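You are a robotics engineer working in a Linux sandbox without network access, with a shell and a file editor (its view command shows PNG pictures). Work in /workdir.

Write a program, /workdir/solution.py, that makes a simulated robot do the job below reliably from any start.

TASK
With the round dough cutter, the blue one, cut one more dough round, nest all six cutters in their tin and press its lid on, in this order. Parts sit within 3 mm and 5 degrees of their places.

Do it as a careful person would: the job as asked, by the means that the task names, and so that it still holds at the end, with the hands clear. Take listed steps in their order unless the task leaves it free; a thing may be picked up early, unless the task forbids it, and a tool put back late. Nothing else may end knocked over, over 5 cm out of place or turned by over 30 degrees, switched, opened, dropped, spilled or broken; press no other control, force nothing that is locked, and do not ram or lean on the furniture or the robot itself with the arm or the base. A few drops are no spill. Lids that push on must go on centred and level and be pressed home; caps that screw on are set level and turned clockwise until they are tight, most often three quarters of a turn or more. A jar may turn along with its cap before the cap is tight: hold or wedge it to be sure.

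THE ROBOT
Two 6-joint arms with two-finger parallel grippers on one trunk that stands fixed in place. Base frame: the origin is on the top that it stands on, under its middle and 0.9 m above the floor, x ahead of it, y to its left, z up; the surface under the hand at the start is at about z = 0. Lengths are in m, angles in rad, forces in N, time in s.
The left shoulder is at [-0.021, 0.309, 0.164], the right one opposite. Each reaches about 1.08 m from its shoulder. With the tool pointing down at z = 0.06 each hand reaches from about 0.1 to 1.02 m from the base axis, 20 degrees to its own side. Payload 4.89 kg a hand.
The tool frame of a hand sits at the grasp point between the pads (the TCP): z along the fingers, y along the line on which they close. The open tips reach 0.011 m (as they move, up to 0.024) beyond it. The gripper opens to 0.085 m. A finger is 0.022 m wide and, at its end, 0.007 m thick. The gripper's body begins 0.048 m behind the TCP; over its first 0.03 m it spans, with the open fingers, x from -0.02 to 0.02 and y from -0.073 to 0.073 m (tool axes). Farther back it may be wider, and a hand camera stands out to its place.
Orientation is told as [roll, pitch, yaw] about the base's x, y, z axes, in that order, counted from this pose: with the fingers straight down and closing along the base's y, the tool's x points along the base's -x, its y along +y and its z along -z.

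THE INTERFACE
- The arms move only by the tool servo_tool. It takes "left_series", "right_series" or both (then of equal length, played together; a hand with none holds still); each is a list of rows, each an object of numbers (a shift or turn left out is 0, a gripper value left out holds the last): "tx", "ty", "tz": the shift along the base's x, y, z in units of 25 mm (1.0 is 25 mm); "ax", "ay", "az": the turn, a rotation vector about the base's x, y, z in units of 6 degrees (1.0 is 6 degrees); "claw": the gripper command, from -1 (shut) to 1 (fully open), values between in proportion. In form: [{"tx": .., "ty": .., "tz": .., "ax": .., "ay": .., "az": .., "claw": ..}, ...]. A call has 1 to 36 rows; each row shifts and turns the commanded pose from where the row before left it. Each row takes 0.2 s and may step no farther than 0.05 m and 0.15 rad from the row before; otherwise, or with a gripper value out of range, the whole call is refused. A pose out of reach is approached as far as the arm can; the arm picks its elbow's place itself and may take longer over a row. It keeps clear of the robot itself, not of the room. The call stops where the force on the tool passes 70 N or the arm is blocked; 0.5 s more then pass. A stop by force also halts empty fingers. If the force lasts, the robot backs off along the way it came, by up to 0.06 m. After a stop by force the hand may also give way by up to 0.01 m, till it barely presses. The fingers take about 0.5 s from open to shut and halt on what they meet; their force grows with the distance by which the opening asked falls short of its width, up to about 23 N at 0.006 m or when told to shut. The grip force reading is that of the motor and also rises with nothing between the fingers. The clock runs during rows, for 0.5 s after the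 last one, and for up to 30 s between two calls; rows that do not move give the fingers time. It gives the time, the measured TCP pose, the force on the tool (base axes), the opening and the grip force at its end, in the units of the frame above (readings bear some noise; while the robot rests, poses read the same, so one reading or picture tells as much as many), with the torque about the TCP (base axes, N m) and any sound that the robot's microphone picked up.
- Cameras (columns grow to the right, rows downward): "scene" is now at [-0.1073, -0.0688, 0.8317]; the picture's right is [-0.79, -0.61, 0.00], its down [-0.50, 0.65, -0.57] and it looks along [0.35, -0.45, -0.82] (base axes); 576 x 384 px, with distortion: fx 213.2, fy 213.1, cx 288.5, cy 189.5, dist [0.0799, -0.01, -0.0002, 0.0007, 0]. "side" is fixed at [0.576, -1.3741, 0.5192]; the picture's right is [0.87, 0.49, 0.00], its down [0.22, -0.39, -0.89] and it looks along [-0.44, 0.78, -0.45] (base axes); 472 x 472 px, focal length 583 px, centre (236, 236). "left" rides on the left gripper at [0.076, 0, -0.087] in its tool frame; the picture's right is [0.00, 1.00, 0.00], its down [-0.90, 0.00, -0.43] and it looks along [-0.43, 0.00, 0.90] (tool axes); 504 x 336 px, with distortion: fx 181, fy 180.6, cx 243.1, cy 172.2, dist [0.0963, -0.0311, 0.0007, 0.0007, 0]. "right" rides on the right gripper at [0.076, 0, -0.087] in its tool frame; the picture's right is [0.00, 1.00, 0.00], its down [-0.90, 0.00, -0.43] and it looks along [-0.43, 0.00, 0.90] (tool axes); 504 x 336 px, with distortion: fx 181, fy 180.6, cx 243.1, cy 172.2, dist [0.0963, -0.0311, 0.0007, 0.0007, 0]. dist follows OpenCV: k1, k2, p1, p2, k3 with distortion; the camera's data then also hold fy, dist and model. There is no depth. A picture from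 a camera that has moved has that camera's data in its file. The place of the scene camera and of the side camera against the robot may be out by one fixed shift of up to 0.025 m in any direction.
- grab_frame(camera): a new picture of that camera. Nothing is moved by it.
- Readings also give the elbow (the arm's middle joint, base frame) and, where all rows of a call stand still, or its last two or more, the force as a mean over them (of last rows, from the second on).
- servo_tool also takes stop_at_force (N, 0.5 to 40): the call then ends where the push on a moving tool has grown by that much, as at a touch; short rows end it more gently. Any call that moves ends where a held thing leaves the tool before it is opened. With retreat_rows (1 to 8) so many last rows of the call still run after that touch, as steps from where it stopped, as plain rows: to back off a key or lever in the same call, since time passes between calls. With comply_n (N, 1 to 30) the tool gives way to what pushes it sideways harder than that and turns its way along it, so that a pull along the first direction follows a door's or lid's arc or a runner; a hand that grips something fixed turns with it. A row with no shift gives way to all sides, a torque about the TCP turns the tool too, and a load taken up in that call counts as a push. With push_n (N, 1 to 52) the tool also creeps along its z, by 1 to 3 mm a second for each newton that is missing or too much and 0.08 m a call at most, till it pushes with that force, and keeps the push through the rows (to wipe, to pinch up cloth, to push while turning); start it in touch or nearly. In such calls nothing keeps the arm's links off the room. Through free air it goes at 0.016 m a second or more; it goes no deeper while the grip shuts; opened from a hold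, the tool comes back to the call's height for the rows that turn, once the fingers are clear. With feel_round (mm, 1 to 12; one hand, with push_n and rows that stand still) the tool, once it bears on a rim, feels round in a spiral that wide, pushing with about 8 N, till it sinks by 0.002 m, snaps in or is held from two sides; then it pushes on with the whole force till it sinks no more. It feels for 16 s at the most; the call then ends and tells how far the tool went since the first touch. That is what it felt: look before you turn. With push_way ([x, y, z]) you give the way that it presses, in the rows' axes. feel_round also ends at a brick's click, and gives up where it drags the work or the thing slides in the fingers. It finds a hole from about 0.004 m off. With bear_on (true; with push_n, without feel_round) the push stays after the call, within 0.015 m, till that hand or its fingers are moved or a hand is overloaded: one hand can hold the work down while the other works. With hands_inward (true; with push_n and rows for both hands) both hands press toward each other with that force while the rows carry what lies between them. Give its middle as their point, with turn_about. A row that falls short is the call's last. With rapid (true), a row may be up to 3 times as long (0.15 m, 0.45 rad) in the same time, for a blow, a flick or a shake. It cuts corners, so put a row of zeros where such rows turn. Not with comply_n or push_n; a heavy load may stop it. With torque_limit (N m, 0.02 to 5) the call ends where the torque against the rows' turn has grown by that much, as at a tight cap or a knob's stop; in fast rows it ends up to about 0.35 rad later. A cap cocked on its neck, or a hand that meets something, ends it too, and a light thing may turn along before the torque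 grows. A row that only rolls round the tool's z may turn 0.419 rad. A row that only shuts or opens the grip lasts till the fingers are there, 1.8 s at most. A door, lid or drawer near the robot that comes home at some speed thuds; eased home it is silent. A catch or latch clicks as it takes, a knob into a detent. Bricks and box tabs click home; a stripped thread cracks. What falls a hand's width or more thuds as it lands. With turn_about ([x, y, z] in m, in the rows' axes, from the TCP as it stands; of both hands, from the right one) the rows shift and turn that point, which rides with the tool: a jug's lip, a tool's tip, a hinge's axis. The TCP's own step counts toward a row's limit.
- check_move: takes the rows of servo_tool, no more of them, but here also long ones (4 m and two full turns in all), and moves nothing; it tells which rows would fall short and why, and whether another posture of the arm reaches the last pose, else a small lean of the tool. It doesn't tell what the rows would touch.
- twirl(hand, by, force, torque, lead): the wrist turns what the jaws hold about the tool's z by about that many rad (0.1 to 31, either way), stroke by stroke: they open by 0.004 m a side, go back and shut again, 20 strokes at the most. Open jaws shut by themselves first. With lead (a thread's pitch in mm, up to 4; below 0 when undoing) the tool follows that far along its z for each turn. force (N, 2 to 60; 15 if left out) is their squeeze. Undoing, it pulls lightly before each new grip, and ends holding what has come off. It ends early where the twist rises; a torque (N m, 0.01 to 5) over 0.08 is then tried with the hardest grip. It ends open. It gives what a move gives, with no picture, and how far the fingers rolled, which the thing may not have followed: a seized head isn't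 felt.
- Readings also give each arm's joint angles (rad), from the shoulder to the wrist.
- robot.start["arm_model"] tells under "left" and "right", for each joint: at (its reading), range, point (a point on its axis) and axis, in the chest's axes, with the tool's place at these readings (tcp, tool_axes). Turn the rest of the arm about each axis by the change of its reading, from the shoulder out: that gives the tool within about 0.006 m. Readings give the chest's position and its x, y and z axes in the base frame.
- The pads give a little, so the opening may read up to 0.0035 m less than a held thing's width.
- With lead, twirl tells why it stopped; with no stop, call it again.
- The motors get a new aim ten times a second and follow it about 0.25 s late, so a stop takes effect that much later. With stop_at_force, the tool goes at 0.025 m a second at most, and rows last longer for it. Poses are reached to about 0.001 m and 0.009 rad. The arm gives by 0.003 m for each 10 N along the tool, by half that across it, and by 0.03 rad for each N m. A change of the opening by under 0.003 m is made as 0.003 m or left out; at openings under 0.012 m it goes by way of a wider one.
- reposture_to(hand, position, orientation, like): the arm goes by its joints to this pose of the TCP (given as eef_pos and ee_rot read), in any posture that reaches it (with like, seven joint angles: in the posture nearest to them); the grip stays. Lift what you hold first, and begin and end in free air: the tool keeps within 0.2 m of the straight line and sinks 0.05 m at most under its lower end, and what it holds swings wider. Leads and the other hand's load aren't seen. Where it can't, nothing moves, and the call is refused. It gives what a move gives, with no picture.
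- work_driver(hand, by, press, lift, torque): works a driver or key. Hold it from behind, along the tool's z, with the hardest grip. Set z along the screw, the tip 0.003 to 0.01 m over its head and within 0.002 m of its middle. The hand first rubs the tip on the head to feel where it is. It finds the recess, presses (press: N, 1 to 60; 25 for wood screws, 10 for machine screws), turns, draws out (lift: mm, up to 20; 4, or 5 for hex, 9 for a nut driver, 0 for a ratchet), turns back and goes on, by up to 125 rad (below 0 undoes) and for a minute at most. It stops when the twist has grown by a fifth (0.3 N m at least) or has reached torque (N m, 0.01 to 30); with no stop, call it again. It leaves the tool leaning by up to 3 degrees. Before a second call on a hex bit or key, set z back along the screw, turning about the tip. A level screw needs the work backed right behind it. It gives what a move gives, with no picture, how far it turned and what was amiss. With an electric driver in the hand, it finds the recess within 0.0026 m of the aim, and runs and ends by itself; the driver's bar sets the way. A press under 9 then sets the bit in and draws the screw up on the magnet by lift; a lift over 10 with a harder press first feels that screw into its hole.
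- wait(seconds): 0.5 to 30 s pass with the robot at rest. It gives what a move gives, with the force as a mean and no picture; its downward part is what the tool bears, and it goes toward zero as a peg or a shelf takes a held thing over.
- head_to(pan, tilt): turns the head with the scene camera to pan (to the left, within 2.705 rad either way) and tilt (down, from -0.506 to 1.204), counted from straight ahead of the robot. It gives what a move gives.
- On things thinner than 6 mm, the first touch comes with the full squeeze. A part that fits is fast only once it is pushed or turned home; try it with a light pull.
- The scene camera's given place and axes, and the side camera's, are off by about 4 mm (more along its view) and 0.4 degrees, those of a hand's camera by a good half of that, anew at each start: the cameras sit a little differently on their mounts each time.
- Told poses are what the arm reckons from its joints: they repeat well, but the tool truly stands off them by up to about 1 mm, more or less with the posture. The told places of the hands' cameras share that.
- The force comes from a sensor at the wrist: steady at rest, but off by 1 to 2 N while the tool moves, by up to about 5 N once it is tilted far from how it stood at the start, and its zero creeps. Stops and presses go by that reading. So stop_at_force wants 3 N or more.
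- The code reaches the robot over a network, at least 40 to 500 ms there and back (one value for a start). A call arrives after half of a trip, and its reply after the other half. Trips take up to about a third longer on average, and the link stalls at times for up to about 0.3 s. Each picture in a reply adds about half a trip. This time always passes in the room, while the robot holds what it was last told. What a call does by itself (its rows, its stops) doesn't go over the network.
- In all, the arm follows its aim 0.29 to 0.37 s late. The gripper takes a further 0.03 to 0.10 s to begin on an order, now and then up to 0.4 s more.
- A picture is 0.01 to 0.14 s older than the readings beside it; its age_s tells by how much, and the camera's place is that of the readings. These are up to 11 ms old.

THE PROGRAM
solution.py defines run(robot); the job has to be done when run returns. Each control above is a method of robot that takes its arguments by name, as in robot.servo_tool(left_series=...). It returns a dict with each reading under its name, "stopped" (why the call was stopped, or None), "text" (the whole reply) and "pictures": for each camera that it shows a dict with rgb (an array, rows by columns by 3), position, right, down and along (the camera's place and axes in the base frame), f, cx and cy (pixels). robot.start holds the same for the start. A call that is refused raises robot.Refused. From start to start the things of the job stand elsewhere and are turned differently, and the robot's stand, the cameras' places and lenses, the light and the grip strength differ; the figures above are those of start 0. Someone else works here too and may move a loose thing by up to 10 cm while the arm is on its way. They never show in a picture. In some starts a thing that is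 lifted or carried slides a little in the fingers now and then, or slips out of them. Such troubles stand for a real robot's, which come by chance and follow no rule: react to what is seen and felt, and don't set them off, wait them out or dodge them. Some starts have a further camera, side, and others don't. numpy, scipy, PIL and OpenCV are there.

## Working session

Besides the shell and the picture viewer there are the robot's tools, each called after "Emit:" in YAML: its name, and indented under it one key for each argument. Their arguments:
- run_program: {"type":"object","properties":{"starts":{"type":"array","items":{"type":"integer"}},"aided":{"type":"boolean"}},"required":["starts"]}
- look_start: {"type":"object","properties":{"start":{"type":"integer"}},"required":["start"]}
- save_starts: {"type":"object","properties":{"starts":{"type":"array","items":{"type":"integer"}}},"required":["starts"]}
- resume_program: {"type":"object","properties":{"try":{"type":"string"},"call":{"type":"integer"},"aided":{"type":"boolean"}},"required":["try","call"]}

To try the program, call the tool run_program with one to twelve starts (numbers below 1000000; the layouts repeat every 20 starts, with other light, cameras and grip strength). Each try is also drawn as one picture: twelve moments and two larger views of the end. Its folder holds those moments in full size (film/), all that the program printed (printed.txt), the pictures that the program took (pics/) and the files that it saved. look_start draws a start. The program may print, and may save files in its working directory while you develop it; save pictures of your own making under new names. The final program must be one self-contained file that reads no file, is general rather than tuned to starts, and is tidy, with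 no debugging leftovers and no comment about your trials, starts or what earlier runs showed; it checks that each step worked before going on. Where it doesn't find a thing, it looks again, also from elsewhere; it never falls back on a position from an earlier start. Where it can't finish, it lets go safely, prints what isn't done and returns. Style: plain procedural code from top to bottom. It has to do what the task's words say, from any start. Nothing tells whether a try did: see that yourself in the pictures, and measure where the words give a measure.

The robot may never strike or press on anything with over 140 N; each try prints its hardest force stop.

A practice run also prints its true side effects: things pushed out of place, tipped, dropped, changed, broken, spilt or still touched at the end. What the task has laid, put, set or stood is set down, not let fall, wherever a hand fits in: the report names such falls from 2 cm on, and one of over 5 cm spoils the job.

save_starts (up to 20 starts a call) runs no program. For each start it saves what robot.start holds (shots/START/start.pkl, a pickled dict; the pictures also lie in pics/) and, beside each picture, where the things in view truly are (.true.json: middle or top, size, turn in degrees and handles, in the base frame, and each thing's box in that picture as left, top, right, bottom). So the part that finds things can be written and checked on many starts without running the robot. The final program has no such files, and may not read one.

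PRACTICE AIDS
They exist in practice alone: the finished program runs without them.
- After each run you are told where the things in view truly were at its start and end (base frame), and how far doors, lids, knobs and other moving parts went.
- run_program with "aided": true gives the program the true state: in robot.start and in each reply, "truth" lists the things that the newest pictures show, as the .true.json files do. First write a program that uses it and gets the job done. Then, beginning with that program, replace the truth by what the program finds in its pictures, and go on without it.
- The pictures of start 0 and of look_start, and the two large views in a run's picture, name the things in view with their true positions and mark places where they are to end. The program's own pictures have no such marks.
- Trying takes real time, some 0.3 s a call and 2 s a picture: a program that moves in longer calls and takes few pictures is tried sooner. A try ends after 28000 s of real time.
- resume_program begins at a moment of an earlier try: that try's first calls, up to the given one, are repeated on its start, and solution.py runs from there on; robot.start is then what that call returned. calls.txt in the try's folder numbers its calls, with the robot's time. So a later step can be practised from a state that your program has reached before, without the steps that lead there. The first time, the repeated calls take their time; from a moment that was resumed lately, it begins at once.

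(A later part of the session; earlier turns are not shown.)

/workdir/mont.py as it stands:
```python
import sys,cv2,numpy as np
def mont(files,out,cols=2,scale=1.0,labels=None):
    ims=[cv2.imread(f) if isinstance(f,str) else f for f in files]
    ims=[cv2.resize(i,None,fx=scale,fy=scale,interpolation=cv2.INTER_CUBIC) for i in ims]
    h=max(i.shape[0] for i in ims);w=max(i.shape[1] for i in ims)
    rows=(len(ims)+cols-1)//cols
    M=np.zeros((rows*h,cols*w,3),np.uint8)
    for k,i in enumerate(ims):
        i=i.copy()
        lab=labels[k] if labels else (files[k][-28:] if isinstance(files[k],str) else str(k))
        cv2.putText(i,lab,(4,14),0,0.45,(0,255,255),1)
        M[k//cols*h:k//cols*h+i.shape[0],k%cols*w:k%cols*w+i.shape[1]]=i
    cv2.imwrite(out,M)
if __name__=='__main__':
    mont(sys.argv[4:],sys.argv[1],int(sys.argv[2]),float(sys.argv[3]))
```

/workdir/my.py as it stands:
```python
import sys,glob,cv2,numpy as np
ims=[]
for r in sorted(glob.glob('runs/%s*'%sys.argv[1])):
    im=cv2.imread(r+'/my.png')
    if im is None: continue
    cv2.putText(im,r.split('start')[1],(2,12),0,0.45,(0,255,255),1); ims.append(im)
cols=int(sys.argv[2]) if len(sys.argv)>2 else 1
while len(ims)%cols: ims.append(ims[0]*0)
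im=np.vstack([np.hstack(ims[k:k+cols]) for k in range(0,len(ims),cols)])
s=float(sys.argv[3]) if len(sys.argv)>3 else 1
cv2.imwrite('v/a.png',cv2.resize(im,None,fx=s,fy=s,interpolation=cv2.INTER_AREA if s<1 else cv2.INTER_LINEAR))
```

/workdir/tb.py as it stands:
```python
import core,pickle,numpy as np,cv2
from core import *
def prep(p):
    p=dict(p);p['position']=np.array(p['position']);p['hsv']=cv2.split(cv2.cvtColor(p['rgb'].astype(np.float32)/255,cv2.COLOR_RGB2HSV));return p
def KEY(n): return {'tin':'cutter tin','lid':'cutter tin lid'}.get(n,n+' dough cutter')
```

Emit:
run_program:
  starts: [467,474,425,481,483,486]
  aided: true

```text
start 467: the program ran to its end; ended at 330 s after 172 calls; force stops 0; side effects: none; picture: runs/070_start467/film.png
truly, at the start (base frame, m): round dough cutter middle [0.302, -0.232, 0.025], turned -83.0 degrees; dough sheet middle [0.389, -0.266, 0.004]; cutter tin middle [0.188, -0.675, 0.022], turned -90.0 degrees; giant dough cutter middle [0.005, -0.733, 0.017], turned 117.0 degrees; wide dough cutter middle [0.162, -0.815, 0.017], turned -90.0 degrees; large dough cutter middle [0.284, -0.851, 0.017], turned 1.0 degrees; small dough cutter middle [0.29, -0.757, 0.017], turned -69.0 degrees; tiny dough cutter middle [0.369, -0.684, 0.017], turned 156.0 degrees; cutter tin lid middle [0.055, -1.062, 0.019], turned -73.0 degrees; serving plate middle [0.45, -0.83, 0.01], turned -90.0 degrees; mug middle [0.51, -0.985, 0.048], turned -150.0 degrees; kitchen scale middle [0.32, -1.07, 0.009], turned -90.0 degrees; silicone baking mat middle [0.45, -0.25, 0.0], its own corners [[0.199, 0.1, 0.0], [0.199, -0.6, 0.0], [0.702, -0.6, 0.0], [0.702, 0.1, 0.0]], 99% lying open; rolling pin middle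 [0.43, 0.19, 0.028], turned 2.0 degrees; kitchen scale tare button middle [0.234, -1.125, 0.019], slid to -0.0 (shut 0.0, open 0.002); measuring jug middle [0.64, -0.815, 0.073], turned -120.0 degrees
truly, at the end (base frame, m): round dough cutter middle [0.329, -0.501, 0.018], turned -113.0 degrees; dough sheet middle [0.389, -0.265, 0.005]; cutter tin middle [0.188, -0.675, 0.022], turned -90.0 degrees; giant dough cutter middle [0.005, -0.733, 0.017], turned 117.0 degrees; wide dough cutter middle [0.162, -0.815, 0.017], turned -90.0 degrees; large dough cutter middle [0.284, -0.851, 0.017], turned 1.0 degrees; small dough cutter middle [0.29, -0.757, 0.017], turned -69.0 degrees; tiny dough cutter middle [0.369, -0.684, 0.017], turned 156.0 degrees; cutter tin lid middle [0.055, -1.062, 0.019], turned -73.0 degrees; silicone baking mat middle [0.45, -0.25, 0.0], its own corners [[0.199, 0.1, 0.0], [0.198, -0.6, 0.0], [0.702, -0.6, 0.0], [0.701, 0.1, 0.0]], 99% lying open; dough round middle [0.274, -0.304, 0.006]; dough round middle [0.284, -0.364, 0.005]; dough scrap middle [0.252, -0.345, 0.004]; artificial mandarin plant middle [0.569, -0.517, 0.119], turned -40.0 degrees; oil dish middle [0.79, 0.04, 0.023], turned -90.0 degrees
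truly, parts that move: kitchen scale tare button slides from 0 (shut) to 2 (open) mm: -0 at the start, -0 to -0 on the way, -0 at the end
18 n1 cr0 z9 r26.9/1.00 | 17 n1 cr0 z9 r26.5/1.00 | 19 n1 cr0 z9 r26.6/1.00 | 18 n1 cr0 z9 r26.5/0.98 | 19 n2 cr1 z10 r26.5/0.83

start 474: the program ran to its end; ended at 355 s after 160 calls; force stops 0; side effects: none; picture: runs/070_start474/film.png
truly, at the start (base frame, m): round dough cutter middle [0.302, -0.282, 0.025], turned -83.0 degrees; dough sheet middle [0.389, -0.316, 0.004]; cutter tin middle [0.188, -0.725, 0.022], turned -90.0 degrees; giant dough cutter middle [0.029, -0.716, 0.017], turned -117.0 degrees; wide dough cutter middle [0.162, -0.865, 0.017], turned -90.0 degrees; large dough cutter middle [0.289, -0.908, 0.017], turned -9.0 degrees; small dough cutter middle [0.294, -0.813, 0.017], turned -58.0 degrees; tiny dough cutter middle [0.3, -0.695, 0.017], turned -66.0 degrees; cutter tin lid middle [0.05, -1.031, 0.019], turned -80.0 degrees; serving plate middle [0.45, -0.88, 0.01], turned -90.0 degrees; mug middle [0.51, -1.035, 0.048], turned -150.0 degrees; kitchen scale middle [0.32, -1.12, 0.009], turned -90.0 degrees; rolling pin middle [0.43, 0.14, 0.028], turned 2.0 degrees; measuring jug middle [0.64, -0.865, 0.073], turned -120.0 degrees; kitchen scale tare button middle [0.234, -1.175, 0.019], slid to -0.0 (shut 0.0, open 0.002); sponge middle [0.515, -1.17, 0.016]
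truly, at the end (base frame, m): round dough cutter middle [0.329, -0.521, 0.018], turned -114.0 degrees; dough sheet middle [0.393, -0.315, 0.005]; cutter tin middle [0.188, -0.725, 0.022], turned -90.0 degrees; giant dough cutter middle [0.029, -0.716, 0.017], turned -117.0 degrees; wide dough cutter middle [0.162, -0.865, 0.017], turned -90.0 degrees; large dough cutter middle [0.289, -0.908, 0.017], turned -9.0 degrees; small dough cutter middle [0.294, -0.813, 0.017], turned -58.0 degrees; tiny dough cutter middle [0.3, -0.695, 0.017], turned -66.0 degrees; cutter tin lid middle [0.05, -1.031, 0.019], turned -80.0 degrees; silicone baking mat middle [0.452, -0.3, 0.0], its own corners [[0.203, 0.045, 0.0], [0.198, -0.648, 0.0], [0.701, -0.65, 0.0], [0.701, 0.049, 0.0]], 99% lying open; dough round middle [0.276, -0.352, 0.006]; dough round middle [0.285, -0.412, 0.005]; dough scrap middle [0.255, -0.393, 0.004]; artificial mandarin plant middle [0.568, -0.568, 0.119], turned -40.0 degrees; oil dish middle [0.79, -0.01, 0.023], turned -90.0 degrees
truly, parts that move: kitchen scale tare button slides from 0 (shut) to 2 (open) mm: -0 at the start, -0 to -0 on the way, -0 at the end
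18 n1 cr0 z9 r27.4/1.00 | 18 n1 cr4 z9 r26.9/1.00 | 19 n1 cr1 z9 r27.2/1.00 | 18 n1 cr0 z9 r27.0/1.00 | 19 n1 cr0 z9 r26.8/1.00

start 425: the program ran to its end; ended at 366 s after 164 calls; force stops 0; side effects: none; picture: runs/070_start425/film.png
truly, at the start (base frame, m): round dough cutter middle [0.309, -0.228, 0.025], turned -88.0 degrees; dough sheet middle [0.389, -0.266, 0.004]; cutter tin middle [0.188, -0.675, 0.022], turned -90.0 degrees; giant dough cutter middle [0.023, -0.631, 0.017], turned 42.0 degrees; wide dough cutter middle [0.162, -0.815, 0.017], turned -90.0 degrees; large dough cutter middle [0.281, -0.879, 0.017], turned -28.0 degrees; small dough cutter middle [0.296, -0.767, 0.017], turned -60.0 degrees; tiny dough cutter middle [0.307, -0.691, 0.017], turned -80.0 degrees; cutter tin lid middle [0.079, -0.982, 0.019], turned 176.0 degrees; serving plate middle [0.45, -0.83, 0.01], turned -90.0 degrees; mug middle [0.51, -0.985, 0.048], turned -150.0 degrees; kitchen scale middle [0.32, -1.07, 0.009], turned -90.0 degrees; kitchen scale tare button middle [0.234, -1.125, 0.019], slid to -0.0 (shut 0.0, open 0.002); measuring jug middle [0.64, -0.815, 0.073], turned -120.0 degrees; silicone baking mat middle [0.45, -0.25, 0.0], its own corners [[0.199, 0.1, 0.0], [0.198, -0.6, 0.0], [0.701, -0.6, 0.0], [0.702, 0.1, 0.0]], 99% lying open; rolling pin middle [0.43, 0.19, 0.028], turned 2.0 degrees
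truly, at the end (base frame, m): round dough cutter middle [0.329, -0.501, 0.018], turned -99.0 degrees; dough sheet middle [0.389, -0.265, 0.005]; cutter tin middle [0.188, -0.675, 0.022], turned -90.0 degrees; giant dough cutter middle [0.023, -0.631, 0.017], turned 42.0 degrees; wide dough cutter middle [0.162, -0.815, 0.017], turned -90.0 degrees; large dough cutter middle [0.281, -0.879, 0.017], turned -28.0 degrees; small dough cutter middle [0.296, -0.767, 0.017], turned -60.0 degrees; tiny dough cutter middle [0.307, -0.691, 0.017], turned -80.0 degrees; cutter tin lid middle [0.079, -0.982, 0.019], turned 176.0 degrees; silicone baking mat middle [0.45, -0.25, 0.0], its own corners [[0.199, 0.1, 0.0], [0.198, -0.6, 0.0], [0.701, -0.6, 0.0], [0.702, 0.1, 0.0]], 99% lying open; dough round middle [0.274, -0.304, 0.006]; dough round middle [0.284, -0.364, 0.005]; dough scrap middle [0.252, -0.345, 0.004]; artificial mandarin plant middle [0.568, -0.518, 0.119], turned -40.0 degrees; oil dish middle [0.79, 0.04, 0.023], turned -90.0 degrees
truly, parts that move: kitchen scale tare button slides from 0 (shut) to 2 (open) mm: -0 at the start, -0 to -0 on the way, -0 at the end
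17 n1 cr0 z9 r26.7/1.00 | 17 n1 cr1 z9 r26.2/0.94 | 17 n1 cr0 z9 r26.3/1.00 | 17 n1 cr0 z9 r26.4/1.00 | 19 n1 cr0 z9 r26.3/1.00

start 481: the program ran to its end; ended at 362 s after 164 calls; force stops 0; side effects: none; picture: runs/070_start481/film.png
truly, at the start (base frame, m): round dough cutter middle [0.301, -0.232, 0.025], turned -94.0 degrees; dough sheet middle [0.389, -0.266, 0.004]; cutter tin middle [0.182, -0.681, 0.022], turned -94.0 degrees; giant dough cutter middle [0.025, -0.779, 0.017], turned 158.0 degrees; wide dough cutter middle [0.162, -0.815, 0.017], turned -90.0 degrees; large dough cutter middle [0.277, -0.885, 0.017], turned -29.0 degrees; small dough cutter middle [0.298, -0.722, 0.017], turned -145.0 degrees; tiny dough cutter middle [0.348, -0.653, 0.017], turned 91.0 degrees; cutter tin lid middle [0.055, -0.974, 0.019], turned 114.0 degrees; serving plate middle [0.45, -0.83, 0.01], turned -90.0 degrees; mug middle [0.51, -0.985, 0.048], turned -150.0 degrees; kitchen scale middle [0.32, -1.07, 0.009], turned -90.0 degrees; kitchen scale tare button middle [0.234, -1.125, 0.019], slid to -0.0 (shut 0.0, open 0.002); measuring jug middle [0.64, -0.815, 0.073], turned -120.0 degrees; kettle switch middle [0.606, -1.032, 0.038], turned to -0.0 degrees (shut 0.0, open 14.0); sponge middle [0.515, -1.12, 0.016]
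truly, at the end (base frame, m): round dough cutter middle [0.329, -0.501, 0.018], turned -113.0 degrees; dough sheet middle [0.386, -0.265, 0.005]; cutter tin middle [0.182, -0.681, 0.022], turned -94.0 degrees; giant dough cutter middle [0.025, -0.779, 0.017], turned 158.0 degrees; wide dough cutter middle [0.162, -0.815, 0.017], turned -90.0 degrees; large dough cutter middle [0.277, -0.885, 0.017], turned -29.0 degrees; small dough cutter middle [0.298, -0.722, 0.017], turned -145.0 degrees; tiny dough cutter middle [0.348, -0.653, 0.017], turned 91.0 degrees; cutter tin lid middle [0.055, -0.974, 0.019], turned 114.0 degrees; silicone baking mat middle [0.448, -0.25, 0.0], its own corners [[0.198, 0.1, 0.0], [0.198, -0.6, 0.0], [0.7, -0.597, 0.0], [0.7, 0.096, 0.0]], 99% lying open; dough round middle [0.272, -0.304, 0.005]; dough round middle [0.282, -0.364, 0.005]; dough scrap middle [0.252, -0.345, 0.004]; artificial mandarin plant middle [0.567, -0.516, 0.119], turned -39.0 degrees; oil dish middle [0.79, 0.04, 0.023], turned -90.0 degrees
truly, parts that move: kitchen scale tare button slides from 0 (shut) to 2 (open) mm: -0 at the start, -0 to -0 on the way, -0 at the end; kettle switch turns from 0 (shut) to 14 (open) degrees: -0 at the start, -0 to -0 on the way, -0 at the end
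17 n1 cr0 z9 r26.4/1.00 | 15+18 n1 cr2 z18 r26.4/1.00 | 18 n1 cr1 z17 r26.4/1.00 | 19 n1 cr5 z17 r26.0/0.99 | 18 n1 cr1 z17 r26.4/1.00

start 483: the program ran to its end; ended at 321 s after 162 calls; force stops 0; side effects: none; picture: runs/070_start483/film.png
truly, at the start (base frame, m): round dough cutter middle [0.302, -0.232, 0.025], turned -83.0 degrees; dough sheet middle [0.389, -0.266, 0.004]; cutter tin middle [0.191, -0.674, 0.022], turned -88.0 degrees; giant dough cutter middle [0.018, -0.818, 0.017], turned -157.0 degrees; wide dough cutter middle [0.162, -0.815, 0.017], turned -90.0 degrees; large dough cutter middle [0.272, -0.88, 0.017], turned -21.0 degrees; small dough cutter middle [0.306, -0.767, 0.017], turned -170.0 degrees; tiny dough cutter middle [0.326, -0.686, 0.017], turned -166.0 degrees; cutter tin lid middle [0.039, -1.018, 0.019], turned 4.0 degrees; serving plate middle [0.45, -0.83, 0.01], turned -90.0 degrees; mug middle [0.51, -0.985, 0.048], turned -150.0 degrees; kitchen scale middle [0.32, -1.07, 0.009], turned -90.0 degrees; kitchen scale tare button middle [0.234, -1.125, 0.019], slid to -0.0 (shut 0.0, open 0.002); measuring jug middle [0.64, -0.815, 0.073], turned -120.0 degrees; kettle switch middle [0.606, -1.032, 0.038], turned to -0.0 degrees (shut 0.0, open 14.0); sponge middle [0.515, -1.12, 0.016]
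truly, at the end (base frame, m): round dough cutter middle [0.328, -0.504, 0.018], turned -114.0 degrees; dough sheet middle [0.398, -0.263, 0.005]; cutter tin middle [0.191, -0.674, 0.022], turned -88.0 degrees; giant dough cutter middle [0.018, -0.818, 0.017], turned -157.0 degrees; wide dough cutter middle [0.162, -0.815, 0.017], turned -90.0 degrees; large dough cutter middle [0.272, -0.88, 0.017], turned -21.0 degrees; small dough cutter middle [0.306, -0.767, 0.017], turned -170.0 degrees; tiny dough cutter middle [0.326, -0.686, 0.017], turned -166.0 degrees; cutter tin lid middle [0.039, -1.018, 0.019], turned 4.0 degrees; silicone baking mat middle [0.454, -0.249, 0.0], its own corners [[0.207, 0.095, 0.0], [0.198, -0.593, 0.0], [0.701, -0.6, 0.0], [0.701, 0.1, 0.0]], 99% lying open; dough round middle [0.28, -0.299, 0.006]; dough round middle [0.289, -0.359, 0.005]; dough scrap middle [0.258, -0.339, 0.004]; artificial mandarin plant middle [0.569, -0.518, 0.119], turned -40.0 degrees; oil dish middle [0.79, 0.04, 0.023], turned -90.0 degrees
truly, parts that move: kitchen scale tare button slides from 0 (shut) to 2 (open) mm: -0 at the start, -0 to -0 on the way, -0 at the end; kettle switch turns from 0 (shut) to 14 (open) degrees: -0 at the start, -0 to -0 on the way, -0 at the end
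19 n1 cr0 z9 r27.4/1.00 | 17 n1 cr1 z9 r26.9/1.00 | 18 n1 cr7 z9 r26.9/1.00 | 19 n1 cr0 z9 r27.0/1.00 | 19 n1 cr1 z9 r26.7/0.96

start 486: the program ran to its end; ended at 322 s after 171 calls; force stops 0; side effects: none; picture: runs/070_start486/film.png
truly, at the start (base frame, m): round dough cutter middle [0.305, -0.232, 0.025], turned -86.0 degrees; dough sheet middle [0.389, -0.266, 0.004]; cutter tin middle [0.182, -0.681, 0.022], turned -85.0 degrees; giant dough cutter middle [0.0, -0.649, 0.017], turned 166.0 degrees; wide dough cutter middle [0.162, -0.815, 0.017], turned -90.0 degrees; large dough cutter middle [0.27, -0.883, 0.017], turned -53.0 degrees; small dough cutter middle [0.289, -0.752, 0.017], turned -69.0 degrees; tiny dough cutter middle [0.346, -0.671, 0.017], turned -31.0 degrees; cutter tin lid middle [0.076, -0.951, 0.019], turned 98.0 degrees; serving plate middle [0.45, -0.83, 0.01], turned -90.0 degrees; mug middle [0.51, -0.985, 0.048], turned -150.0 degrees; kitchen scale middle [0.32, -1.07, 0.009], turned -90.0 degrees; kitchen scale tare button middle [0.234, -1.125, 0.019], slid to -0.0 (shut 0.0, open 0.002); measuring jug middle [0.64, -0.815, 0.073], turned -120.0 degrees; kettle switch middle [0.606, -1.032, 0.038], turned to -0.0 degrees (shut 0.0, open 14.0); sponge middle [0.515, -1.12, 0.016]
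truly, at the end (base frame, m): round dough cutter middle [0.328, -0.502, 0.018], turned -115.0 degrees; dough sheet middle [0.39, -0.266, 0.005]; cutter tin middle [0.182, -0.681, 0.022], turned -85.0 degrees; giant dough cutter middle [0.0, -0.649, 0.017], turned 166.0 degrees; wide dough cutter middle [0.162, -0.815, 0.017], turned -90.0 degrees; large dough cutter middle [0.27, -0.883, 0.017], turned -53.0 degrees; small dough cutter middle [0.289, -0.752, 0.017], turned -69.0 degrees; tiny dough cutter middle [0.346, -0.671, 0.017], turned -31.0 degrees; cutter tin lid middle [0.076, -0.951, 0.019], turned 98.0 degrees; silicone baking mat middle [0.45, -0.25, 0.0], its own corners [[0.199, 0.099, 0.0], [0.198, -0.6, 0.0], [0.701, -0.6, 0.0], [0.701, 0.1, 0.0]], 99% lying open; dough round middle [0.274, -0.304, 0.006]; dough round middle [0.284, -0.364, 0.005]; dough scrap middle [0.253, -0.345, 0.004]; artificial mandarin plant middle [0.568, -0.518, 0.119], turned -40.0 degrees; oil dish middle [0.79, 0.04, 0.023], turned -90.0 degrees
truly, parts that move: kitchen scale tare button slides from 0 (shut) to 2 (open) mm: -0 at the start, -0 to -0 on the way, -0 at the end; kettle switch turns from 0 (shut) to 14 (open) degrees: -0 at the start, -0 to -0 on the way, -0 at the end
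18 n1 cr0 z9 r26.3/1.00 | 17 n1 cr1 z9 r25.9/1.00 | 18 n2 cr1 z12 r26.0/1.00 | 16+18 n1 cr1 z11 r25.7/0.99 | 20 n1 cr0 z11 r25.9/1.00
```

```bash
cd /workdir; cp core.py core_v6.py; python3 my.py 070 2 0.9; sed -n '/^def cut_round/,/^# ----/p' core.py
```

```text
def cut_round():
    """The left hand presses the cutter; a right finger keeps the round down as it is drawn out."""
    park("right")
    board, cut_at, through = map_board(), None, False
    for _ in range(10):
        centre = find("left", "round")
        if centre is None:
            break
        in_groove = cut_at is not None and np.linalg.norm(centre - cut_at) < 0.008
        on_dough = not in_groove and dough_around(now.picture, centre, 0.004, 0.016) > 0.5
        in_place = cut_at is None and on_whole_dough(board, now.picture, centre)
        if in_place and calibrate_camera("left", "round", -90 * DEG):
            centre = now.places["round"]
        side = side_for(board, centre)
        if not take_slanted(centre, DOUGH_TOP if on_dough or in_place else MAT_TOP, side):
            continue
        if in_place:
            cut_at, through = centre, press_through()
        elif cut_at is None:
            stand_slanted(free_dough(board), DOUGH_TOP, board)
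            continue
        if in_place or in_groove:
            ready = finger_in(centre, side) and holds("left", 0.060)
            if ready:
                draw_out(centre, side)
            finger_out(centre, side)
            if not ready:
                leave_slanted()
                continue
        if not stand_slanted(free_mat(board), MAT_TOP, board):
            continue
        if round_is_cut(cut_at):
            return
        if through:
            break
        board, cut_at = map_board(), None
    if not through:
        raise GiveUp("the blue cutter could not be found or pressed through the dough")
    now.doubts.append("the cutter went through the dough, but the round was not seen lying there")


# ---------------------------------------------------------------- nesting
```

View /workdir/v/a.png

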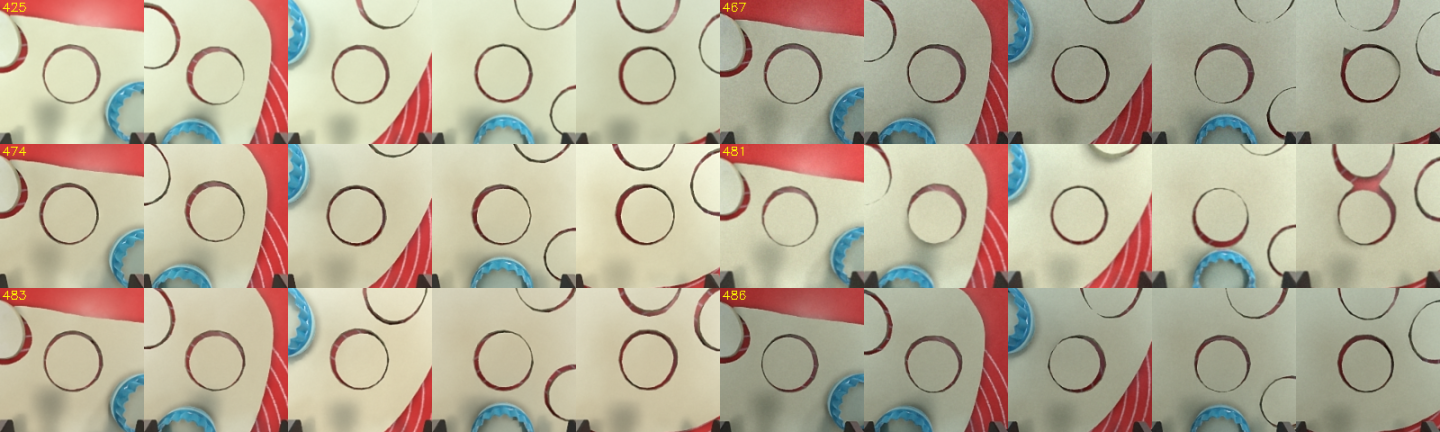

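```bash
cd /workdir; cp core.py solution.py; python3 -c "import ast;ast.parse(open('solution.py').read())"; grep -n -E "truth|open\(|pickle|imwrite|stamp" solution.py; md5sum solution.py; cat fp.py | head -30
```

```text
b48d627ba67840e69701742849ea28ad  solution.py
import json,cv2,numpy as np,sys
from mont import mont
from tb import *
def load(run,n):
    import glob
    f=glob.glob(f'runs/{run}/pics/{n:03d}_*t.png')[0]
    d=json.load(open(f[:-4]+'.json')); d['rgb']=cv2.imread(f)[:,:,::-1].copy()
    return d
if __name__=='__main__':
    run=sys.argv[1]; ns=[int(a) for a in sys.argv[4:]]
    ims=[load(run,n)['rgb'][:,:,::-1] for n in ns]
    if sys.argv[3].endswith('c'): ims=[i[20:270,110:390].copy() for i in ims]
    mont([i.copy() for i in ims],'v/a.png',int(sys.argv[2]),float(sys.argv[3].rstrip('c')),[str(n) for n in ns])
```

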